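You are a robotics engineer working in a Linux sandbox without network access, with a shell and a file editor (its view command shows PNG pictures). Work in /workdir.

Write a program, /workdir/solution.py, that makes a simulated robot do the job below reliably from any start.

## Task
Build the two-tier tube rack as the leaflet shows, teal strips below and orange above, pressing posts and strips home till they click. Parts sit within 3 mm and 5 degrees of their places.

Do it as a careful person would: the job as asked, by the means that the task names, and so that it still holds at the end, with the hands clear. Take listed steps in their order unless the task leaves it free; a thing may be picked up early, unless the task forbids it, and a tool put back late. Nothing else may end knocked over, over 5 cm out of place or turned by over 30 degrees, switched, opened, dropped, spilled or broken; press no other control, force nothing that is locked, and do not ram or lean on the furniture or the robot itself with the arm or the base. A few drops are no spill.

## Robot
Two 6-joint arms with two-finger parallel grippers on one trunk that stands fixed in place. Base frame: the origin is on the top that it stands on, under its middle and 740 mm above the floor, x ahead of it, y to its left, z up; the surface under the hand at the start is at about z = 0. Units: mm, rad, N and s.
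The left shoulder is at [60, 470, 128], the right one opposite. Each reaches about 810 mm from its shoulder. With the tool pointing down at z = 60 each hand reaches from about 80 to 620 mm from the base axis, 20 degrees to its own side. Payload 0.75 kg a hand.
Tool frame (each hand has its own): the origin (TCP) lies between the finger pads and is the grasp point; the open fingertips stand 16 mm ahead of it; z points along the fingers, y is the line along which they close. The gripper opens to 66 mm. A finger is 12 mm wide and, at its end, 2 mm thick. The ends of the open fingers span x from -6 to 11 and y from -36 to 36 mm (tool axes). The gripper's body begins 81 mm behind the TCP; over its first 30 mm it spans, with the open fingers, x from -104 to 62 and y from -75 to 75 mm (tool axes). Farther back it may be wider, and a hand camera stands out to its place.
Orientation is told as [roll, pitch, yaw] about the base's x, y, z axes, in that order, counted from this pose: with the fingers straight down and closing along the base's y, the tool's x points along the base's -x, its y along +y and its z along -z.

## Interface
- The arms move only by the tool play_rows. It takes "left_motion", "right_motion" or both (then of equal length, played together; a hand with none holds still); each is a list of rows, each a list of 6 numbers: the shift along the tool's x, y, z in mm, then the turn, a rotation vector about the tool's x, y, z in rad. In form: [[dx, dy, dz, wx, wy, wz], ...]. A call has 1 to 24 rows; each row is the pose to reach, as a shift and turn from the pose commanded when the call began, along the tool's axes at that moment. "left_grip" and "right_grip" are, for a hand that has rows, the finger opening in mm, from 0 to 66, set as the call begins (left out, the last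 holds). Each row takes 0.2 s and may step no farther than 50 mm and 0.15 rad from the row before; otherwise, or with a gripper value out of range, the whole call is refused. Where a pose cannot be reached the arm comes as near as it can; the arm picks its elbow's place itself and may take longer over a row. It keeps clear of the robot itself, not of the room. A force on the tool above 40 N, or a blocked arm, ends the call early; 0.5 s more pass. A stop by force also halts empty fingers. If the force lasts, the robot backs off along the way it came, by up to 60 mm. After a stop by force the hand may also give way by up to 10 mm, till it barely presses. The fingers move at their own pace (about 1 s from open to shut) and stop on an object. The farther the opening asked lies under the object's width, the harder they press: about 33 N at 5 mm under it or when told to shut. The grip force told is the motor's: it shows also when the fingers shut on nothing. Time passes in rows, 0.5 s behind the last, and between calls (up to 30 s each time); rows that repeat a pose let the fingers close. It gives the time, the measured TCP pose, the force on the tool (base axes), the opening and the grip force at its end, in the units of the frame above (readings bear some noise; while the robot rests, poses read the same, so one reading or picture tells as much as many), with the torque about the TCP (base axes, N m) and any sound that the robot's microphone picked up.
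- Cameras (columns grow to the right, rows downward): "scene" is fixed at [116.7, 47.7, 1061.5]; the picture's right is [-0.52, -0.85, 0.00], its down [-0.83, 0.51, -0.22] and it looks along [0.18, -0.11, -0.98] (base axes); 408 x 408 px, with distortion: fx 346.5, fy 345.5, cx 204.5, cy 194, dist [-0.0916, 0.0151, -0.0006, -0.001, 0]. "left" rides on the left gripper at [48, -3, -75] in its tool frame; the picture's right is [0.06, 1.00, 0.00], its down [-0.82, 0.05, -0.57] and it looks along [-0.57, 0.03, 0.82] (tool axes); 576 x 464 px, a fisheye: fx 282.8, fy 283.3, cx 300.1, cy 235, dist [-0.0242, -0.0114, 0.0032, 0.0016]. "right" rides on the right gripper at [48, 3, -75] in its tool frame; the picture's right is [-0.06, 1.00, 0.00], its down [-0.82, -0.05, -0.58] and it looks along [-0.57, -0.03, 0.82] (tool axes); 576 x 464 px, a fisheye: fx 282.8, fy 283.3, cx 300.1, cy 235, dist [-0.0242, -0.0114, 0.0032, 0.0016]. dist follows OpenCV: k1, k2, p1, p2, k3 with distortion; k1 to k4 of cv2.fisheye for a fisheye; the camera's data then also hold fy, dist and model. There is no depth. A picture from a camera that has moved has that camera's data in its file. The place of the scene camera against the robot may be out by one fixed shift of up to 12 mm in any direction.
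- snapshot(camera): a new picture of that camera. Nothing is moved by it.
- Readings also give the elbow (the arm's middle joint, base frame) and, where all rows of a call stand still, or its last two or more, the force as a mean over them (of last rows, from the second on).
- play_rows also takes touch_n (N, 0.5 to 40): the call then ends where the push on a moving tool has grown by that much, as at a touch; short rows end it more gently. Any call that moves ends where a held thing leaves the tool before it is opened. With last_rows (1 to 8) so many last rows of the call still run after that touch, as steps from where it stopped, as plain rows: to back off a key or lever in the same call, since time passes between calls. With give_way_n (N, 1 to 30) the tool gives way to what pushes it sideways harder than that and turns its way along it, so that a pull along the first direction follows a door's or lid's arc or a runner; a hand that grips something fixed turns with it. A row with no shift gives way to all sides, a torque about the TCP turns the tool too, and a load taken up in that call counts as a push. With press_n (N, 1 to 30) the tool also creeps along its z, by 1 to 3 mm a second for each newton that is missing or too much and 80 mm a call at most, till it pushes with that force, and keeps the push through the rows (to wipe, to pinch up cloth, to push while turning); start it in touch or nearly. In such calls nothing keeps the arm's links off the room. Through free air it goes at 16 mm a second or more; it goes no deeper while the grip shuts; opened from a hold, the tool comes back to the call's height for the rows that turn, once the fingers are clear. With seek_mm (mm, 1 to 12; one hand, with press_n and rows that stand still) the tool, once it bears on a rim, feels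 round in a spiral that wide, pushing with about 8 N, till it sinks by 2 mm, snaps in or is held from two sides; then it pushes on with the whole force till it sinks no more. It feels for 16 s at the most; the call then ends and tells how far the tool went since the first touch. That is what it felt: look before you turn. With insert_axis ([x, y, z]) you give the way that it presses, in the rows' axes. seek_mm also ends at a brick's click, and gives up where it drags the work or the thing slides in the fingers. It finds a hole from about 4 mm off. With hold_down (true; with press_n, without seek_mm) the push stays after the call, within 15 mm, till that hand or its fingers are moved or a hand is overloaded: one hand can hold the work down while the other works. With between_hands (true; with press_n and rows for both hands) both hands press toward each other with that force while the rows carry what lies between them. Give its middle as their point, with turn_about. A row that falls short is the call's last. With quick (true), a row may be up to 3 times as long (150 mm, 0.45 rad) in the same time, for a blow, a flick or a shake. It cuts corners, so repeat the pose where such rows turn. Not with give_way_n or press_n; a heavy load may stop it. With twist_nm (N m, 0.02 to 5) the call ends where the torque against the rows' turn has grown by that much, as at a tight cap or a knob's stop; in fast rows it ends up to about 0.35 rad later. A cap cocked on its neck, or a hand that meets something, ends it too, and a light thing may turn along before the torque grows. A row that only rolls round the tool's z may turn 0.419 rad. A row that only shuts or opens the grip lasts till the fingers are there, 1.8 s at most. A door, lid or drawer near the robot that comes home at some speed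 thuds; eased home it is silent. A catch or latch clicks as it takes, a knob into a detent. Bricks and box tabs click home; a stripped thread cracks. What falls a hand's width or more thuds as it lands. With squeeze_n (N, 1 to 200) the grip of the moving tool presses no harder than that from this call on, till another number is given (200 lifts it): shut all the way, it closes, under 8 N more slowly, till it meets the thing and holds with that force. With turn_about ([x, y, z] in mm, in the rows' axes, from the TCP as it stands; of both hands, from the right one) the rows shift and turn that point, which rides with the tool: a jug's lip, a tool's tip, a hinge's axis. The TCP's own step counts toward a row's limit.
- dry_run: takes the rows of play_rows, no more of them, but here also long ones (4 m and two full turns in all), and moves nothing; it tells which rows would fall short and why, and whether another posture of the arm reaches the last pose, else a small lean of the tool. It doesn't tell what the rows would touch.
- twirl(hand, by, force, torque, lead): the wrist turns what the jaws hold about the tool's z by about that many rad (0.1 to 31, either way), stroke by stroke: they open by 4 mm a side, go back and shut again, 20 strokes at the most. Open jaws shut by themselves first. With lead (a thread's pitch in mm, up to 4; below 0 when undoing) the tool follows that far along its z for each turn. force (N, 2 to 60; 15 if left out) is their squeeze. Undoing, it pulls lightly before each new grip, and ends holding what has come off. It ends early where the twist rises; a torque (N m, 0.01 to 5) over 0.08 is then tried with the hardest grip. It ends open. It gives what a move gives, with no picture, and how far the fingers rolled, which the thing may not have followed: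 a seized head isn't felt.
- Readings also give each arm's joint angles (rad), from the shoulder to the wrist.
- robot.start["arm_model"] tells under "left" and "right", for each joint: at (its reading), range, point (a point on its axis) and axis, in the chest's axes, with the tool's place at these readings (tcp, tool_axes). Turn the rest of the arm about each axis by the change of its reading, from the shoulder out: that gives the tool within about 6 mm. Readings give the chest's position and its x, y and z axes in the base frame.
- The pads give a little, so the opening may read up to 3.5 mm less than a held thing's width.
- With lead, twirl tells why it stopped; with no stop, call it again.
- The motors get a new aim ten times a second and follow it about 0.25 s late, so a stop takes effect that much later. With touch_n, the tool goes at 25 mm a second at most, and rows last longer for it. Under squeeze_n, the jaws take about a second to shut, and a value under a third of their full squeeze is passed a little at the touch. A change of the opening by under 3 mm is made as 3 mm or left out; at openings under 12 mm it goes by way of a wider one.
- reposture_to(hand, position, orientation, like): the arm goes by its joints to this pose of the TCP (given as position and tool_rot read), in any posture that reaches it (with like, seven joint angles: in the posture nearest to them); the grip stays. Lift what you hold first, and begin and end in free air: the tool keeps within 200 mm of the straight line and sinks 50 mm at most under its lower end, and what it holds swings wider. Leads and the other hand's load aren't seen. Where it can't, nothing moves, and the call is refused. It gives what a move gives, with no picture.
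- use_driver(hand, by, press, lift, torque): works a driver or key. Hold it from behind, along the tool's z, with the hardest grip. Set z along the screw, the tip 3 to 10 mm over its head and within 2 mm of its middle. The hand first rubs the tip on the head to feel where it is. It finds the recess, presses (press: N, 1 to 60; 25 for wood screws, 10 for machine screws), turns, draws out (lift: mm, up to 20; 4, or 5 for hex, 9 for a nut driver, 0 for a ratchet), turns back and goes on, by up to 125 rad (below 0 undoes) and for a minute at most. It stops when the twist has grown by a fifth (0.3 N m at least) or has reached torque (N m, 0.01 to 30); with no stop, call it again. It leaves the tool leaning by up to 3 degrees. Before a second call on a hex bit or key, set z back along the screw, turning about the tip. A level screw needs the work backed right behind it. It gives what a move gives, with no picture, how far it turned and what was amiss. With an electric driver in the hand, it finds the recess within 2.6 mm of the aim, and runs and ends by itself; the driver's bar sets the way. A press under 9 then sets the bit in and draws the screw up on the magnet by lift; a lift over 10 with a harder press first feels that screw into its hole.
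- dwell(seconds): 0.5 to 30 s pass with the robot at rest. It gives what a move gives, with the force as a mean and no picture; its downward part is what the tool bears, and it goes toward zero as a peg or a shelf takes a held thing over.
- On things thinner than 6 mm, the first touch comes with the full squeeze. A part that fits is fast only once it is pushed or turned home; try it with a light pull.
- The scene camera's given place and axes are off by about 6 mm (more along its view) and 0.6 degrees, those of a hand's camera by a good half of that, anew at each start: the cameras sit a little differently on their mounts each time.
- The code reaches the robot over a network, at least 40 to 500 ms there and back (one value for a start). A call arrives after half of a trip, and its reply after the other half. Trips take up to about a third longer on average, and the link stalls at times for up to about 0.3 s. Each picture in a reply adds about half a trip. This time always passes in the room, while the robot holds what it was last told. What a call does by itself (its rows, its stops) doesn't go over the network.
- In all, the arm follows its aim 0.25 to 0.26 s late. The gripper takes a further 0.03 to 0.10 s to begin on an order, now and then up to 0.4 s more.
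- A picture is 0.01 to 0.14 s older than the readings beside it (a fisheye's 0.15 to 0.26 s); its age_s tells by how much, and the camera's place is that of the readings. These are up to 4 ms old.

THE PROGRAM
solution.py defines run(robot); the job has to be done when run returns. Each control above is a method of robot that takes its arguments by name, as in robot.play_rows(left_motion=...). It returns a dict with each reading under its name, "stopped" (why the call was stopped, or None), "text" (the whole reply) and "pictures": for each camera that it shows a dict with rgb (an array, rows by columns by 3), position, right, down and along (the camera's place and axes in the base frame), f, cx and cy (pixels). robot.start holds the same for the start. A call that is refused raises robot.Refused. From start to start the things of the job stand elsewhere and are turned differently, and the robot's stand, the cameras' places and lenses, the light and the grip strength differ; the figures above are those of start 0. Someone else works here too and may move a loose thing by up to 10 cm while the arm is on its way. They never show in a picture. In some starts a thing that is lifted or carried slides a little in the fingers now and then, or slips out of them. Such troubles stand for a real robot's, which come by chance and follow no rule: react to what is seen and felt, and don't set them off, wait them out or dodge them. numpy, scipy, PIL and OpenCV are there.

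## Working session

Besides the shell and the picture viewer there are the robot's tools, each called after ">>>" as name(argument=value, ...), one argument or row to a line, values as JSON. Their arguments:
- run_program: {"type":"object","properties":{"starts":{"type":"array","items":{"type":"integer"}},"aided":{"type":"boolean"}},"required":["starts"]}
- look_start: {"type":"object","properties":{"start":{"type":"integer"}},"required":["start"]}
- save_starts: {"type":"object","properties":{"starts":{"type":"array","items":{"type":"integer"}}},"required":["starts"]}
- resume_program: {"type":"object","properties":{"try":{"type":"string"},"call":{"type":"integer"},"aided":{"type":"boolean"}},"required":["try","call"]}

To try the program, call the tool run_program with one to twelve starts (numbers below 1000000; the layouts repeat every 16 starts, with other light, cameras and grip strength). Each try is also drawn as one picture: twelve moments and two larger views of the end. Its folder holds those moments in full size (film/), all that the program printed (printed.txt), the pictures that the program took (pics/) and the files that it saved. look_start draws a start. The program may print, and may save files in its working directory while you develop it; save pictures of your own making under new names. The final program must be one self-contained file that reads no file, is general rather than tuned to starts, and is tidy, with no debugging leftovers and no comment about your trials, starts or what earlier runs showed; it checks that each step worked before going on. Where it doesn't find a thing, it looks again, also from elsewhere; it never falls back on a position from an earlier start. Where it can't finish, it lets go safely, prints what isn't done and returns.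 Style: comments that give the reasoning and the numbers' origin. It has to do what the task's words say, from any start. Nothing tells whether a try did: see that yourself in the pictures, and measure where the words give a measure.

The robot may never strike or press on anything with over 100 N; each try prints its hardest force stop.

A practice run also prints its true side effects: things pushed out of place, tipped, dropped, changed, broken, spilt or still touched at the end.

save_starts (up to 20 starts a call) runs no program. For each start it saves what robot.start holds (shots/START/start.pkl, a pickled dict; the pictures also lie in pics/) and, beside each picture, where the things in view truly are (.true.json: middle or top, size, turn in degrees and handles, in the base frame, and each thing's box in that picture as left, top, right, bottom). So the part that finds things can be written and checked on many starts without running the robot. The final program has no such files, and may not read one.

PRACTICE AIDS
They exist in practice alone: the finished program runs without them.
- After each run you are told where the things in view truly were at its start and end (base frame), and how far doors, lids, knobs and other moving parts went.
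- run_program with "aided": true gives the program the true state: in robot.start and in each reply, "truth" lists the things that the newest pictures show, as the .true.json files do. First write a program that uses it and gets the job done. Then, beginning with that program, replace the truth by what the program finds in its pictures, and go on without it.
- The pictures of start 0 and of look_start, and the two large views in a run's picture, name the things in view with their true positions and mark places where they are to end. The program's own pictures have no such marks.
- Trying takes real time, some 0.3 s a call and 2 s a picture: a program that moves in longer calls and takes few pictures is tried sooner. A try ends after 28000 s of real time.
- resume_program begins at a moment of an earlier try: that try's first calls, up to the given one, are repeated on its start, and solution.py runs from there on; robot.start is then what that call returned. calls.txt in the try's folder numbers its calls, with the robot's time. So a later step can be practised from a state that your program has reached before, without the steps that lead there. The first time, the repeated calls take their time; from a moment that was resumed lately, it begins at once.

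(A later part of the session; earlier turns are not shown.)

```bash
cd /workdir; grep -v candidate runs/015_start1/debug.txt | awk '$1>43' | cut -c1-170 | awk '/checkpoint 1/{f=1} f||/tube|check|SETB|STOP/' | head -170
```

```text
60     tube -1 [ 4.   0.1 24.8] [4.7 0.1 6.3] [1.6 1.6 3.3]
61     tube -1 [-0.1  3.2 23.1] [0.8 1.2 3.1] [11.7 16.3 -1.8]
62     tube -1 [0.2 0.6 4.2] [ 0.2 -0.   1.4] [ -8.  -11.9  -0.5]
66     check [ 0.7 -2.2  2.6] [ 0.7  0.7 -0.1]
66 tube [1.1 1.3 1.  0.7 0.7 1.3 0.5 1.6 0.5] left [343.4 313.4  22.8] cost 0.7 seat [ 0.  56.  23.6] grasp [ 0.  0. -1.] [3.3 0.  7. ]
86     tube 1 [-6.3 -1.5  8.8] [-5.4 -0.7 28.6] [-1.1 -0.3  3.3]
87     tube 1 [ 0.3 -1.   4.5] [ 1.3  0.1 25.2] [  8.2 -14.6   0. ]
88     tube 1 [ 0.7 -1.1  1.3] [0.7 0.1 3.3] [-8.  12.9 -0.1]
92     check [-0.2 -1.8  4.2] [-0.3 -1.1  1.3]
92 tube [0.9 1.8 1.5 1.2 1.3 1.  1.6 1. ] left [374.3 313.1  22.9] cost 0.9 seat [  0.  -56.   23.6] grasp [ 0.3  0.  -0.9] [0.3 0.  8.9]
110     tube 1 [-5.  -0.8  9.6] [-4.2 -0.9 28.3] [ 3.1 -3.   2.3]
111     tube 1 [ 0.9 -0.4  6.6] [ 1.9  0.4 27.1] [ 13.8 -16.2   0. ]
112     tube 1 [ 1.1 -0.5  2.5] [ 1.1 -0.6  5. ] [-13.5  13.6  -1.3]
116     tube -1 [ 5.2  0.8 19.3] [6.  0.7 1.3] [ 1.4 -1.8  3.2]
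117     tube -1 [-0.9 -0.1 21.3] [-0.1 -0.2  2.1] [-15.5  19.3  -1.4]
118     tube -1 [-0.5 -0.9  1.4] [-0.5 -0.5  0.8] [10.7 -9.5  4.6]
122     check [-0.4 -1.7  0.8] [-0.4 -0.9 -0.5]
122 tube [3.6 3.5 3.3 3.5 2.8 3.8 2.8] left [150.6 203.3   6.9] cost 2.8 seat [ 0.  28.  23.6] grasp [ 0.2  0.  -1. ] [ 1.2  0.  12. ]
139     tube 1 [-4.2  0.5 23.1] [-5.  -0.4  5.2] [-0.1 -1.2  3.4]
140     tube 1 [ 2.9  0.6 18.7] [2.2 0.3 1.8] [  8.6 -12.5  -1.3]
141     tube 1 [2.  0.  4.4] [ 2.  -0.3  2.7] [-10.6  15.7   4.4]
145     tube -1 [ 4.1 -0.5  3.6] [ 3.4 -0.2 20.5] [ 1.8 -2.6  3.5]
146     tube -1 [ 1.6 -2.6 -0.1] [ 0.6 -2.8 20. ] [-10.6  19.4  -0.3]
147     tube -1 [ 0.8 -1.4  7.5] [ 0.8 -1.   8.7] [ 2.8 -2.4  9. ]
155     tube 1 [-4.9 -0.4 23.5] [-5.6  0.   5.5] [ 0.6 -1.5  2.7]
156     tube 1 [ 1.7  0.6 20.2] [0.9 0.7 2.3] [  9.7 -12.8  -2.4]
157     tube 1 [ 1.6 -0.8  3.5] [1.6 0.4 2.1] [-9.1 14.1  3.1]
161     check [ 0.2 -0.6  1.1] [ 0.2 -1.8  0.3]
161 tube [4.  3.9 3.5 3.6 3.1 3.4] left [155.  -18.6   7. ] cost 3.1 seat [  0.  -28.   23.6] grasp [-0.2  0.  -1. ] [ 5.3  0.  10.9]
177     tube 1 [-5.5 -0.5  5.1] [-4.7 -0.9 23.8] [-0.9  1.   1.5]
178     tube 1 [-0.3  0.4  2.1] [ 0.6  1.3 21.5] [ 13.2 -15.4  -2. ]
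179     tube 1 [ 0.2 -0.1  0.1] [ 0.2 -0.2  2. ] [-12.6  13.1  -0.7]
183     check [ 1.3 -1.8 -0.9] [1.3 0.8 0.5]
183 checkpoint 1 cpu 27
183 teal strip [0.2 0.2] right [ 472.3 -224.9   -0.3] cost 0.2 seat [-105.     0.    30.5] grasp [ 0.  0. -1.] [ 3.3  0.  24.7]
186     refit 114 0.91 0.87 [ 0.5 -0.   0.3] [ 472.8 -224.9    0. ] [-0.6 -1. ]
188     refit 107 0.97 0.88 [ 0.   0.1 -0. ] [ 472.8 -224.8    0. ] [-0.6 -1.2]
190     at grasp [ 0.6  0.3 -0.5] [2.8 1.7 4.2] 16.9
191     closed 11.0 31.8 [ 0.6  0.3 -0.5]
194     rack 300 0.74 0.69 [ 1.3 -0.5  0.1] [(83, 0.8, 0.73, array([ 0.3, -0. , -0.6,  0.1, -0.4, -0.3]))]
196     rack 65 0.74 0.6 [-0.5 -0.6  0.3] [(83, 0.72, 0.65, array([-0.2, -0. ,  0.5, -0. ,  0.1, -0. ]))]
198     over [0. 0. 0.] [ 0.5 -0.5 15. ] [ 0.4 -0.5 14.9]
199       down [0.1 0.6 5.3] [0.1 0.6 4.9] [ 1.4 -0.9  3.3]
200       down [0.4 0.2 1.5] [0.4 0.2 1.3] [ 3.5  3.2 10. ]
201       press 8 [0.4 0.3 1.2] [0.3 0.3 1. ] [-1.1 -0.4 11.4] False [ 0.1  1.9 -2.2 -0.3  2.4  0.2]
202       press 12 [0.5 0.2 1.1] [0.4 0.2 0.7] [ 2.   1.3 15.2] False [-0.2  3.6 -4.7  0.6  4.8 -0.3]
203       press 16 [ 0.2  0.5 -0.1] [ 0.2  0.5 -0.7] [-2.1 -2.6 14.9] True [-0.1  6.4 -4.9  0.4  5.5 -0.1]
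204       eased [-0.   0.6  0.5] [-0.   0.6  0. ] [-3.4 -4.3 -0.4] True 10.8
206 teal strip [0.2] left [484.6 240.3  -0.3] cost 0.2 seat [105.    0.   30.5] grasp [ 0.  0. -1.] [ 3.3  0.  24.7]
209     refit 114 0.96 0.84 [0.4 0.1 0.7] [485.  240.3   0.4] [-0.4 -0.9]
211     refit 106 0.94 0.8 [-0.5  0.5  0.3] [484.5 240.8   0.7] [-0.4 -1. ]
214     at grasp [ 0.6 -0.4 -0.5] [ 1.1 -0.9  3.4] 16.1
215     closed 10.8 32.3 [ 0.7 -0.1 -0.5]
219     rack 365 0.8 0.73 [-0.6  0.3  0.6] [(81, 0.69, 0.63, array([ 0.4,  0. , -0.7, -0.5, -0.3,  0.1]))]
221     rack 73 0.77 0.62 [ 0.3 -0.4 -0.2] [(81, 0.8, 0.72, array([ 0.1, -0. ,  0.1,  0.1,  0.1, -0. ]))]
226     over [0. 0. 0.] [ 0.4  0.4 13.8] [ 0.1  0.4 13.8]
227       down [-1.4 -0.3  8.7] [-1.6 -0.3  8.9] [ 3.4 -3.8  8.6]
228       down [-1.7 -0.6  8.6] [-1.9 -0.6  9. ] [ 1.9 -2.9 12.7]
230     over [-0.  0.  0.] [-0.4  0.5 13.3] [-0.6  0.5 13.5]
231       down [-0.6 -0.   7.7] [-0.7 -0.   7.8] [ 1.9 -3.   9.2]
232       down [-0.6 -0.   7.7] [-0.7 -0.   7.8] [ 3.2 -3.6 12. ]
234     over [ 0.1 -0.6  0. ] [-0.5 -0.5 12.2] [-0.5 -0.5 12.1]
235       down [-0.2 -0.1  7.5] [-0.3 -0.1  7.5] [ 0.6 -0.6  7.6]
236       down [-0.2  0.2  2.1] [-0.2  0.2  1.9] [ 1.2 -1.8  3.8]
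237       press 8 [-0.1  0.3  1.9] [-0.2  0.3  1.7] [-3.8  4.3  6.1] False [-0.   0.   0.7 -0.3 -0.3  0.6]
238       press 12 [-0.1  0.4  1.9] [-0.2  0.4  1.6] [-1.6  2.5 13.2] False [-0.2  0.   0.8  0.1 -0.2  0.3]
239       press 16 [0.3 0.7 0.7] [0.2 0.7 0.4] [ 2.4 -3.1 18.4] True [-0.3  1.4  2.6  0.6 -1.3  0.7]
240       eased [0.1 0.5 0.5] [-0.   0.5  0.1] [-6.2  6.1 -2.5] True 10.8
242 checkpoint 2 cpu 28
242 post [0.  0.1 0.  0. ] right [ 289.5 -498.    70.9] cost 2.5 seat [105. -87.  71.] grasp [ 0.6  0.  -0.8] [-46.4   0.    7.6]
245     refit 32 0.56 0.5 [ 0.2  0.9 -0. ] [ 289.7 -497.1   70.9] [57.3 -0.1]
247     refit 32 0.56 0.5 [-0.4 -0.1  0.5] [ 289.2 -497.2   71.3] [57.3 -0.1]
249     at grasp [ 0.4 -0.6  0.3] [0.5 0.8 3.8] 25.5
250     closed 11.0 32.1 [ 0.7 -0.5 -0.2]
253     rack 390 0.81 0.75 [0.5 0.7 0.5] [(44, 0.41, 0.36, array([-0.9, -0.1, -0.9, -0. , -0.6, -0. ]))]
255     rack 43 0.65 0.5 [-0.7 -0.1  0. ] [(43, 0.44, 0.36, array([-1. , -0.3, -0.5,  0. , -0.4,  0.2]))]
260     over [0. 0. 0.] [ 1.1 -1.4 26.8]
261       down [-0.1  0.2 15.6] [2.2 4.4 2.7]
262       down [-0.5  0.5  9.5] [1.6 2.7 4.7]
263       down [ 0.8 -1.3  9.4] [0.4 0.2 6.6]
264       press 8 [-0.4 -1.9  8.7] [-5.4 -9.9  8.4] False [ 0.3  1.2 -1.3 -4.9  4.4 -0. ]
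265       press 12 [ 0.2 -2.   8.5] [ 4.3  5.  14. ] False [  1.8   4.4  -6.1 -11.4   7.2   7.8]
266       press 16 [ 0.  -0.8  7.4] [ 4.   7.8 17.9] True [ 2.1  5.3 -6.8 -4.2 10.4  1.9]
267       eased [-0.3 -1.4  7.5] [-6.4 -9.9  1.4] True 11.2
269 post [0.1 0.  0. ] right [ 331.3 -479.6   70.9] cost 0.8 seat [105.  87.  71.] grasp [ 0.8  0.  -0.6] [-49.    0.    6.7]
271     refit 32 0.72 0.62 [ 0.5 -0.   0.8] [ 331.8 -479.6   71.7] [57.3  0. ]
273     refit 32 0.78 0.65 [-0.1  0.2  1.1] [ 331.7 -479.4   72.8] [57.3  0. ]
275     at grasp [-1.  -0.3 -0.1] [2.7 2.4 2.7] 26.0
276     closed 11.2 31.9 [-1.4  0.  -1.3]
280     rack 287 0.82 0.78 [ 0.7 -0.1  0.3] [(16, 0.56, 0.34, array([ 0.3, -0.2,  0.4, -0. , -0.2,  0.2]))]
282     rack 200 0.86 0.82 [ 0.1 -0.3 -0.1] [(16, 0.69, 0.59, array([-0. ,  0.2,  0.1,  0. , -0.1, -0.2]))]
287     over [0. 0. 0.] [-0.3  0.2 24. ]
288       down [ 3.4  1.  20.7] [ 6.8 12.7  6.1]
289       down [ 4.5  0.7 20.4] [3.9 6.8 7.7]
293     over [-0.  0.  0.] [-0.4  0.2 25. ]
294       down [-0.7  0.3 20.2] [-0.9  0.5  6.8]
295       down [ 2.5 -0.9 20.4] [3.9 8.1 8.8]
301     over [ 0.1 -1.3  0. ] [-1.4 -1.7 24.5]
302       down [ 3.5 -0.8 20. ] [3.3 6.6 6.8]
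303       down [ 6.1 -0.9 19.6] [ 5.6 10.  10.1]
309     over [1.1 1.5 0. ] [ 0.3  2.4 20.3]
310       down [ 5.8  2.3 19.9] [3.2 6.9 7.9]
316     over [-2.2 -0.4  0. ] [-0.7 -0.6 25.8]
317       down [-3.  -1.5 14.9] [2.6 4.4 3.3]
318       down [-4.4 -0.2  4.9] [-5.  -7.3  0.3]
319       down [-2.6  0.8 -0.9] [2.3 3.6 5.8]
320       press 8 [-2.5  1.5 -1.1] [-4.9 -8.3  6.8] False [-0.1  1.2 -1.5  2.7  2.1 -2.7]
321       press 12 [-2.   1.5 -1.2] [-1.4 -3.7 12.1] False [ 1.3  1.9 -2.2 -0.2  0.3  2.6]
322       press 16 [-1.6  1.7 -0.9] [-2.5 -5.5 15.3] False [ 1.1  2.3 -3.7  1.5  0.8  2.5]
323       press 20 [-1.5  1.8 -1.5] [ 5.1 12.  23.2] False [ 1.2  3.9 -4.6  1.3  1.   2.8]
324       press 24 [-1.5  2.8 -2. ] [-2.1 -1.8 21.3] False [ 1.   3.7 -2.2  7.4  0.8 -7. ]
325       press 28 [-2.5  3.3 -2.7] [ 2.6  6.  26.3] False [ 1.2  3.8 -1.7  6.1  4.  -5.3]
326       press 32 [-17.5   3.5 -29.1] [ 2.7  3.4 18.3] False [-4.1 35.6  7.8 -9.3 25.7 -4.1]
327       eased [-10.6   1.  -23.5] [ 1.8  0.9 -5.8] False 11.2
329 post [0. 0.] right [ 414.5 -441.9   71. ] cost 0.0 seat [-105.  -87.   71.] grasp [ 1.   0.  -0.2] [-51.2   0.    4.7]
331     refit 32 0.56 0.43 [ 0.8 -0.5  0.7] [ 415.2 -442.4   71.7] [57.3  0.1]
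333     refit 32 0.5 0.46 [-0.4 -0.1  0.7] [ 414.9 -442.5   72.4] [57.3  0. ]
335     at grasp [-0.4 -0.2 -0.1] [1.4 1.  4.1] 25.7
336     closed 11.2 32.4 [-0.7 -0.6 -0.9]
339     rack 291 0.86 0.8 [-0.4 -0.2 -0.1] [(19, 0.68, 0.46, array([ 0.2,  0.1, -1.4, -0. ,  1.3,  0.1]))]
341     rack 256 0.82 0.79 [-0.   0.2 -0.1] [(19, 0.68, 0.48, array([ 0. ,  0. , -0.1,  0. ,  0.1,  0. ]))]
346     over [0. 0. 0.] [ 0.4 -0.  26.6]
347       down [-0.1  0.4 17.3] [15.1 12.9  3.6]
348       down [-0.1  0.2 10.7] [13.3 11.2  2.7]
349       down [ 0.1 -0.1  5.5] [12.1  8.5  2.5]
350       down [ 0.6 -0.8  2.5] [13.3 10.1  4.2]
351       press 8 [ 0.2 -0.2  2.4] [-3.5 -2.   8.6] False [-0.2 -0.5  1.3  0.7  1.4 -4.2]
352       press 12 [0.5 0.2 1.9] [-8.2 -6.4 10.4] False [-0.3  2.5 -2.7  2.3  4.7 -4.4]
353       press 16 [ 0.9 -0.9  0.7] [ 6.5  4.9 19.3] True [-0.3  2.7  1.3  1.3 -2.7 -5.2]
354       eased [ 0.6 -0.5  0.8] [-2.5 -1.6  0.5] True 11.2
356 post [0.] right [ 373.6 -461.4   70.9] cost 0.0 seat [-105.   87.   71.] grasp [ 1.   0.  -0.2] [-51.2   0.    4.7]
358     refit 32 0.5 0.5 [ 0.5 -0.3  0.9] [ 374.1 -461.7   71.9] [57.3 -0.6]
360     refit 32 0.53 0.5 [ 0.  -0.1  0.8] [ 374.1 -461.8   72.6] [57.3 -0.6]
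363     at grasp [0.5 0.1 0.1] [ 5.8 -0.9  1.2] 26.0
364     closed 11.2 32.3 [ 0.   0.8 -0.3]
367     rack 298 0.84 0.8 [-0.5 -0.1  0.5] [(19, 0.58, 0.47, array([-0.1,  0.1,  0.3, -0. , -1.1,  0. ]))]
369     rack 246 0.81 0.71 [0.1 0.5 0. ] [(18, 0.72, 0.57, array([ 0.2, -0.2,  0.4,  0. , -0.3, -0.1]))]
371     over [0. 0. 0.] [-0.3 -0.4 25.4]
372       down [-0.6 -0.3 16.9] [0.6 1.9 4. ]
373       down [-0.9 -0.2 10.9] [1.1 0.1 4.1]
374       down [-1.2 -0.1  3.5] [0.  0.6 3.4]
375       down [ 1.8 -0.8  2.6] [0.8 2.8 8.2]
376       press 8 [ 2.4 -0.4  2.3] [ 2.5  3.  11. ] False [ 0.3  0.   1.3  1.9 -2.4  1. ]
377       press 12 [ 2.3 -0.7  2.2] [ 0.2  1.2 12.5] False [-1.  -0.2  2.3  3.2 -3.5 -0.2]
378       press 16 [ 1.3 -0.2  0.8] [ 1.9  2.7 16.2] True [-1.2  3.1  1.5  2.7 -0.2 -0.2]
379       eased [ 1.  -0.5  1.1] [-1.7 -4.2 -0.3] True 11.2
381 checkpoint 3 cpu 30
381 rail [0.3 0. ] left [433.1 278.7   0.9] cost 0.0 seat [105.   0. 128.] grasp [ 0.  0. -1.] [ 3.3  0.  19. ]
384     refit 145 0.8 0.75 [-0.1  0.9 -0.4] [433.  279.6   0.5] [-0.2 -0.2]
386     refit 114 0.78 0.67 [ 0.4 -0.8 -0.2] [433.4 278.8   0.3] [ 0.1 -0.2]
389     at grasp [ 0.7 -0.4  0.6] [ 1.4 -1.7  4.1] 32.6
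390     closed 19.1 32.3 [ 0.6 -0.6 -0.2]
393     rack 360 0.76 0.75 [-1.1  0.5  0.4] [(85, 0.71, 0.57, array([ 0.1,  0.1,  0.1,  0.6, -0.1,  0.1]))]
395     rack 287 0.9 0.86 [ 0.7 -0.2 -0.7] [(90, 0.73, 0.67, array([ 0.1,  0.1, -0.2,  0.4,  0. ,  0. ]))]
400     over [0. 0. 0.] [-0.6 -0.3 13.7] [-0.9 -0.3 14.2]
401       down [-1.9 -1.5  6.9] [-1.8 -1.5  8.3] [ 5.6 -5.2  1.6]
402       down [-2.4 -1.8  4.8] [-2.3 -1.8  6.7] [ 1.7 -2.3  5.1]
404     over [-0.  0.  0.] [ 0.1 -0.4 12. ] [ 0.3 -0.4 12.6]
405       down [-2.1 -1.   5.4] [-1.6 -1.   6.1] [-3.1  2.   1.9]
406       down [-2.1 -1.3 -0.3] [-2.1 -1.3  1.3] [ 1.4 -3.   5.6]
407       press 8 [-1.8 -1.1 -6.3] [-1.8 -1.1 -6.5] [-6.4  5.7  1.7] False [-0.1 13.1  1.3  0.3  0.  -0.1]
408       press 12 [-1.8 -1.1 -8.9] [-1.8 -1.1 -9.7] [-2.9  3.8  3. ] False [ 0.2 18.5  1.9 -0.2 -0.8  0.2]
409       press 16 [ -1.3  -1.  -15.3] [ -1.3  -1.  -17.3] [ 2.5 -1.4  3.5] False [-0.  29.2  7.6  1.8 -5.9 -0.2]
410       press 20 [ -0.3  -1.2 -18.7] [ -0.3  -1.2 -21.4] [-2.8  4.3  2.2] False [ 0.4 35.6  9.6  4.6 -6.1  0.2]
411       press 24 [  0.2  -1.7 -21.2] [  0.6  -1.6 -24.7] [-1.4  3.   3.2] False [ 2.2 41.6  9.4  4.3 -5.8 -0. ]
412       press 28 [  1.1  -2.6 -25.5] [  1.9  -2.5 -29.8] [-1.4  3.7  3.4] False [ 4.6 50.1 10.9  5.3 -7.9 -0.7]
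413       press 32 [  1.2  -2.7 -27.2] [  2.   -2.7 -31.5] [ 5.9 -4.   8.1] False [  5.   50.8  15.4   5.3 -13.7  -0.4]
414       eased [ -0.9  -1.6 -13. ] [ -0.1  -1.5 -15.2] [ 0.5 -0.2 -5.3] False 19.1
416 rail [0.3] right [ 604.3 -280.1   -0.6] cost 0.3 seat [-105.    0.  128.] grasp [-0.2  0.  -1. ] [-0.5  0.  20.2]
420     refit 137 0.75 0.68 [0.3 0.9 0.6] [ 604.6 -279.2    0. ] [-0.   0.6]
```

```bash
cd /workdir; wc -l src/*.py dev/*.py; ls runs | tail -5
```

```text
   114 src/a_vis.py
   295 src/b_fit.py
   146 src/c_shapes.py
   301 src/d_arm.py
   195 src/e_find.py
   250 src/f_plan.py
   274 src/g_world.py
   303 src/h_job.py
     7 dev/an1.py
    26 dev/an2.py
    13 dev/ba0.py
    44 dev/ba1.py
    18 dev/ba2.py
    19 dev/ba3.py
    47 dev/basic.py
     7 dev/build.py
    17 dev/cache.py
    42 dev/cal1.py
    11 dev/cal2.py
    14 dev/drawing.py
    13 dev/env.py
    11 dev/f1.py
    38 dev/f2.py
    44 dev/f3.py
   274 dev/fit.py
    70 dev/geo.py
    26 dev/joints.py
    23 dev/kin.py
    16 dev/lay.py
    16 dev/mont.py
    13 dev/ortho.py
    28 dev/p1.py
    94 dev/shapes.py
     8 dev/t1.py
    11 dev/t10.py
     7 dev/t2.py
    34 dev/t3.py
    15 dev/t4.py
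    12 dev/t5.py
     7 dev/t6.py
    12 dev/t7.py
    26 dev/t8.py
     8 dev/t9.py
    32 dev/t_base.py
    59 dev/trace.py
   105 dev/vis.py
    26 dev/x1.py
    41 dev/x2.py
    19 dev/x3.py
    26 dev/x4.py
  3257 total
012_start0
013_start0
014_start0
015_start1
015_start10
```

```bash
cd /workdir; cat src/h_job.py
```

```text
# ---------------------------------------------------------------- the job

# How far above its seat a part first meets its pins, socket or posts; the points of it that must find them; and
# the pitch at which to search for them, about as much as their tapers catch.
ENTRY = {"post": 20.0, "rail": POST_FOOT + POST_LENGTH - UPPER_FOOT, "teal strip": 9.0, "orange strip": 9.0}
KEY = {"post": POST_LENGTH / 2, "rail": POST_Y, "teal strip": PIN_Y, "orange strip": PIN_Y}
SEARCH_PITCH = {"post": 2.0, "rail": 1.4, "teal strip": 1.0, "orange strip": 1.0}
SPIRAL = np.array([np.sqrt(max(i - 1, 0)) * 0.65 * pointing(2.4 * i, np.pi / 2) for i in range(12)])
FINGERTIPS = [(3.3, 0, TIP)]


class RackMoved(Setback):
    pass


class Job(World):

    # ------------------------------------------------------------ choosing

    def choose(self, kind, seats):
        """The next move. All seats are shared out among the parts first, so that none is left with a bad match."""
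        rack, relief, things = self.calibration.rack, self.relief(), self.stock(kind)
        ends = [holds(self.arms, kind, rack @ seat, relief) for seat in seats]
        starts = [holds(self.arms, kind, thing.place, self.relief(thing)) for thing in things]
        plans = [[Plan(thing, start, end, seat) for end, seat in zip(ends, seats)] for thing, start in zip(things, starts)]
        costs = np.array([[min(plan.cost, 40) - 5 * self.in_the_way(plan.thing) for plan in row] for row in plans])
        pairs = list(zip(*linear_sum_assignment(costs)))
        if kind == "post":      # the far ones first: the hand leans over the near sockets to reach them
            i, j = max(pairs, key=lambda p: np.linalg.norm((rack @ seats[p[1]])[:3, 3] - plans[p[0]][p[1]].arm.shoulder))
        else:
            i, j = min(pairs, key=lambda p: costs[p])
        plan = plans[i][j]
        say(kind, costs.min(1), plan.arm.side, plan.thing.place[:3, 3], "cost", round(plan.cost, 1), "seat", plan.seat[:3, 3], "grasp", *plan.grasp[:3, 2:].T)
        if plan.cost > 9:
            plan = min([plan] + self.relays(plan.thing, starts[i], ends[j]), key=lambda plan: plan.cost)
            say("  relay", plan.seat is None, round(plan.cost, 1), plan.arm.side, plan.target[:3, 3])
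        if not np.isfinite(plan.cost):
            raise Failed(f"a {kind} is out of reach")
        return plan

    def in_the_way(self, thing):
        """Whether it lies on something else, or on the rack."""
        on_rack = (np.abs(apply(inverse(self.calibration.rack), thing.line(5))[:, :2]) < [122, 104]).all(1).any()
        return on_rack or (thing.kind == "tube" and thing.place[2, 3] > 9 and not self.cradled(thing))

    def relays(self, thing, starts, ends):
        """Moves to a free spot of the table, from where another grasp or the other arm can take it to its seat."""
        relief, plans = self.relief(thing), []
        footprint = grid_of(np.linspace(-0.5, 0.5, 17) * thing.length, [-12, 12], [0])
        for x, y, turn in grid_of(np.arange(130, 560, 35), np.arange(-280, 281, 40), np.radians([0, 45, 90, 135])):
            place = pose((x, y, TUBE_RADIUS * (thing.kind in RODS)), rot_z(turn))
            if thing.kind != "post" and relief.depths(apply(place, footprint) * [1, 1, 0])[2] == 0:
                between = holds(self.arms, thing.kind, place, relief)
                plans.append(Plan(thing, starts, between))
                plans[-1].cost += Plan(Thing(thing.kind, place), between, ends).cost + 3
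        return plans

    # ------------------------------------------------------------ taking

    def refit(self, thing, shot, cov):
        """Fits a loose part against the camera as the readings place it, so that the arm's errors cancel."""
        trial = Thing(thing.kind, upright(thing.kind, thing.place), cov)
        others = [Body(other.pieces, other.place, traced=False) for other in self.loose if other is not thing]
        align(shot, shot.camera, np.zeros((6, 6)), [trial] + others, shot.mask, 3)
        say("    refit", trial.seen, round(trial.support, 2), round(trial.firmness, 2), trial.place[:3, 3] - thing.place[:3, 3], trial.place[:3, 3],
            np.degrees(trial.place[2, :2]))
        if trial.seen < 12 or trial.support < LEAST_SUPPORT[thing.kind]:
            self.loose.remove(thing)
            self.lost = thing.place[:3, 3]
            raise Setback(f"a {thing.kind} is no longer where it was")
        thing.place = trial.place

    def take(self, plan):
        """Measures the part from afar and from close by, grips it and lifts it. Gives the plan as it was carried out."""
        arm, thing, kind = plan.arm, plan.thing, plan.thing.kind
        near = arm.joints(plan.source @ plan.grasp)
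        if thing.standing:
            self.refit(thing, self.look(arm, thing.place[:3, 3] + np.outer([45, 65], Z), near, 140), spread(1.2, 5, 5, 0, 0.005, 0.005))
        else:
            self.refit(thing, self.look(arm, thing.line(5), near, 200), spread(5, 5, 4, 0.02, 0.03, 0.03))
        relief = self.relief(thing)
        plan = Plan(thing, holds([arm], kind, thing.place, relief), plan.ends, plan.seat)
        thing.misses = thing.misses + 3 * (GRASPS[kind][0][:, :3, 2] @ plan.grasp[:3, 2] > 0.99)
        if not np.isfinite(plan.cost):
            raise Setback("out of this arm's reach")
        turn = inverse(upright(kind, thing.place)) @ plan.source
        above = shifted(plan.source @ plan.grasp, 28 * Z)
        # Wide open, the fingers hide the least; but they may not have the room.
        roomy = relief.depths(apply(above, hand_points(66)))[1] == 0
        self.travel(arm, arm.joints(above), hold=2, grip=66 if roomy else OPENING[kind] + 12)
        self.refit(thing, arm.snapshot(), spread(1.5, 1.5, 1.0, 0.008, 0.008, 0.008) * (0.4 if thing.standing else 1))

        plan.source = upright(kind, thing.place) @ turn
        tool, strip = plan.source @ plan.grasp, "strip" in kind
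        over = shifted(tool, (10 if strip else 18) * Z)
        arm.line(over, grip=OPENING[kind], hold=3)
        arm.settle(over, FINGERTIPS, [1.1, 1.1, 4] if strip else [2, 2, 5], 4)
        arm.line(shifted(tool, -2.0 * strip * Z), pace=8, hold=1, free=not strip)
        arm.settle(shifted(tool, -0.8 * strip * Z), FINGERTIPS, [2.2, 2.2, 1.8 if strip else 1.0], 3)
        miss = apply(arm.true_pose(), FINGERTIPS[0]) - apply(tool, FINGERTIPS[0])
        say("    at grasp", miss, arm.force, arm.opening)
        if np.abs(miss).max() > 3.2:
            raise Setback("the fingers did not get down beside the part")
        arm.grip(0, 3)
        say("    closed", arm.opening, arm.reply[arm.side + "_grip_force"], apply(arm.true_pose(), FINGERTIPS[0]) - apply(tool, FINGERTIPS[0]))
        if abs(arm.opening + 0.7 - WIDTH[kind]) > 2:      # the pads give about 0.7 mm
            arm.grip(OPENING[kind] + 8)
            raise Setback("the fingers did not close on the part")

        # Closing centres the part between the fingers and turns it into their plane.
        hold = inverse(arm.true_pose()) @ plan.source
        along, across = unit(hold[:3, 0] * [1, 0, 1]), Y * np.sign(hold[1, 1])
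        hold = pose(hold[:3, 3] * [1, 0, 1], np.column_stack([along, across, np.cross(along, across)]))
        self.loose.remove(thing)
        arm.load = Thing(kind, hold, spread(1.5, 0.3, 1.2, 0.02, 0.015, 0.006))
        arm.load.misses = thing.misses
        return plan

    def lift(self, arm, by=LIFT):
        arm.follow([raised(arm, arm.q, h) for h in np.linspace(0, by, int(by / 15) + 2)[1:]])

    def release(self, arm):
        kind, arm.load = arm.load.kind, None
        arm.grip(OPENING[kind] + (6 if "strip" in kind else -2), 2)
        self.lift(arm)

    def set_down(self, arm, place):
        """Puts the held part at a place off the rack."""
        load = arm.load
        tool = place @ inverse(load.place)
        self.travel(arm, arm.joints(shifted(tool, 32 * Z)))
        arm.settle(shifted(tool, 28 * Z), load.line(), [1.2, 1.2, 4], 4)
        arm.line(shifted(tool, -1.5 * Z), pace=8, free=False)
        self.loose.append(Thing(load.kind, arm.true_pose() @ load.place))
        self.release(arm)

    # ------------------------------------------------------------ placing

    def sight_load(self, arm, shot):
        """A picture of the held part over the rack corrects both."""
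        body = Body(arm.load.pieces, inverse(arm.mount) @ arm.load.place, arm.load.cov, carried=True)
        seen = self.sight_rack(shot, [body])
        if body.support > 0.5:
            arm.load.place = arm.mount @ body.place
        return seen

    def tool_for(self, arm, place):
        """The tool's pose with the held part at a place in the rack's axes."""
        return self.calibration.rack @ place @ inverse(arm.load.place)

    def off_seat(self, arm, target, points):
        """How far these points of the held part are from their places, in the rack's axes."""
        return apply(inverse(self.calibration.rack) @ arm.true_pose() @ arm.load.place, points) - apply(target, points)

    def hover(self, arm, target, height):
        """A wide look at the rack, for it may have been moved, and then a close one from over the seat."""
        kind, above = arm.load.kind, shifted(target, height * Z)
        top = 30 if kind == "post" else target[2, 3]
        marks = grid_of([-RAIL_X, RAIL_X], np.linspace(-POST_Y, POST_Y, 5), [top])
        for doubt in (2, 8, None):
            if doubt is None:
                raise RackMoved("the rack is no longer where it was")
            self.calibration.loosen_rack((doubt, doubt, doubt / 130))
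            near = arm.joints(self.tool_for(arm, above))
            if self.sight_load(arm, self.look(arm, apply(self.calibration.rack, marks), near, 200)):
                break
        if kind not in RODS:    # these would hide the very rail that they are to meet: step aside, towards the arm
            above = shifted(above, 28 * X * np.sign(apply(inverse(self.calibration.rack), arm.shoulder)[0] - target[0, 3]))
        self.travel(arm, arm.joints(self.tool_for(arm, above)), hold=1)
        self.sight_load(arm, arm.snapshot())

    def push_on(self, arm, target):
        """Tries the part on its pins, socket or posts in a spiral of light touches, and presses it home once it sinks."""
        kind = arm.load.kind
        keys = np.outer([1] if kind == "post" else [1, -1], KEY[kind] * X)
        entry = ENTRY[kind]
        self.hover(arm, target, entry + 16)
        arm.clicked = False
        for offset in SPIRAL * SEARCH_PITCH[kind]:
            over = self.tool_for(arm, shifted(target, offset + (entry + 5) * Z))
            arm.line(over, pace=12, hold=1)
            arm.settle(over, apply(arm.load.place, keys), [0.9, 0.9, 3], 4)
            height, reach = self.off_seat(arm, target, keys)[:, 2].mean(), 9.0
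            say("    over", offset, *self.off_seat(arm, target, keys))
            # Each step aims at most 7 mm past a touch, which makes about 5 N.
            while height > 3:
                arm.line(self.tool_for(arm, shifted(target, offset + max(height - reach, -2) * Z)), pace=4, free=False)
                before, height, reach = height, self.off_seat(arm, target, keys)[:, 2].mean(), 7.0
                say("      down", *self.off_seat(arm, target, keys), arm.force)
                if before - height < 2.5:
                    break
            if height < 0.55 * entry:
                return self.press_home(arm, target, keys)
            entry = np.clip(height, ENTRY[kind] - 3, ENTRY[kind] + 8)
            arm.line(shifted(arm.true_pose(), 4 * Z), free=False)
        return False

    def press_home(self, arm, target, keys):
        rest, point, force = arm.q, apply(self.calibration.rack @ target, keys).mean(0), 4
        while not arm.clicked and force < 32 and np.linalg.norm(arm.force) < 33:
            arm.press(rest, point, [force + 2, force + 4, force + 4])
            force += 4
            say("      press", force, *self.off_seat(arm, target, keys), arm.force, arm.clicked, (arm.q - rest) * 1e3)
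        arm.press(rest, point, np.linspace(force, 0, 4)[1:])
        say("      eased", *self.off_seat(arm, target, keys), arm.force, arm.clicked, arm.opening)
        return True

    def lay_tube(self, arm, target):
        """A tube has under 1 mm to spare at each end. So one end is dipped into its pocket and slid to the back wall."""
        self.hover(arm, target, 28)

        def dipped(k, angle, out, up):
            end = target[:3, 3] + k * TUBE_LENGTH / 2 * X
            return self.tool_for(arm, pose(end + k * out * X + up * Z, rot_y(k * angle)) @ pose(-end) @ target)

        first = max((1, -1), key=lambda k: slack(arm.joints(dipped(k, 0.08, 0, 18))))
        ends = np.outer([1, -1], TUBE_LENGTH / 2 * X)
        for k in (first, -first):
            arm.line(dipped(k, 0.08, -5, 18), hold=1)
            arm.settle(dipped(k, 0.08, -5, 18), arm.load.line(), [2, 1.8, 4], 3)
            for place in (dipped(k, 0.08, -5, 2.5), dipped(k, 0.08, 3, 2.5), dipped(k, 0.0, 2.5, -3.5)):
                arm.line(place, pace=5, free=False)
                say("    tube", k, *self.off_seat(arm, target, ends), arm.force)
            # With an end on top of a wall, its middle would stay 6.5 mm too high.
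            if self.off_seat(arm, target, ends)[:, 2].mean() < 3.5:
                return True
            self.lift(arm, 18)
        return False

    def check_tube(self, arm, seat):
        self.calibration.loosen_rack((2, 2, 0.015))
        tube = Thing("tube", self.calibration.rack @ seat, spread(2, 2, 5, 0, 0.04, 0.02))
        self.sight_rack(self.look(arm, tube.line(5)), [tube])
        say("    check", *(apply(inverse(self.calibration.rack), tube.line()) - Thing("tube", seat).line()))

    def deliver(self, plan):
        arm, kind = plan.arm, plan.thing.kind
        target = inverse(self.calibration.rack) @ plan.target
        for _ in range(3):
            if (self.lay_tube if kind == "tube" else self.push_on)(arm, target):
                self.release(arm)
                if kind == "tube":
                    self.check_tube(arm, plan.seat)
                return
            self.lift(arm)
        raise Setback(f"a {kind} does not go in")

    # ------------------------------------------------------------ step by step

    def recover(self, trouble, plan):
        """Gets the hand free and empty again."""
        arm = self.busy
        if arm.load and arm.opening < 5:
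            self.lost, arm.load = (arm.true_pose() @ arm.load.place)[:3, 3], None
        self.lift(arm)
        if arm.load:
            misses = arm.load.misses
            self.set_down(arm, plan.source)
            self.loose[-1].misses = misses
        if isinstance(trouble, RackMoved):
            self.relocate_rack()

    def fill(self, kind, seats):
        """One step of the leaflet."""
        seats, trouble, plan = list(seats), None, None
        for _ in range(2 * len(seats) + 8):
            try:
                if trouble:
                    self.recover(trouble, plan)
                    trouble = None
                self.search(kind, len(seats))
                plan = self.take(self.choose(kind, seats))
                self.lift(plan.arm)
                if plan.seat is None:
                    self.set_down(plan.arm, plan.target)
                    continue
                self.deliver(plan)
                self.built.append(Thing(kind, plan.seat))
                seats = [seat for seat in seats if seat is not plan.seat]
                if not seats:
                    return
            except Setback as setback:
                say("SETBACK", setback)
                trouble = setback
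        raise Failed(f"a {kind} could not be put in ({trouble})")

    def build(self, first=0):
        for number, (kind, seats) in list(enumerate(STEPS))[first:]:
            self.checkpoint(number)
            self.fill(kind, seats)
        self.checkpoint(len(STEPS))
        self.travel(self.busy, self.resting(self.busy))

    def checkpoint(self, number):
        pass


def run(robot):
    job = Job(robot)
    job.survey()
    job.build()
```

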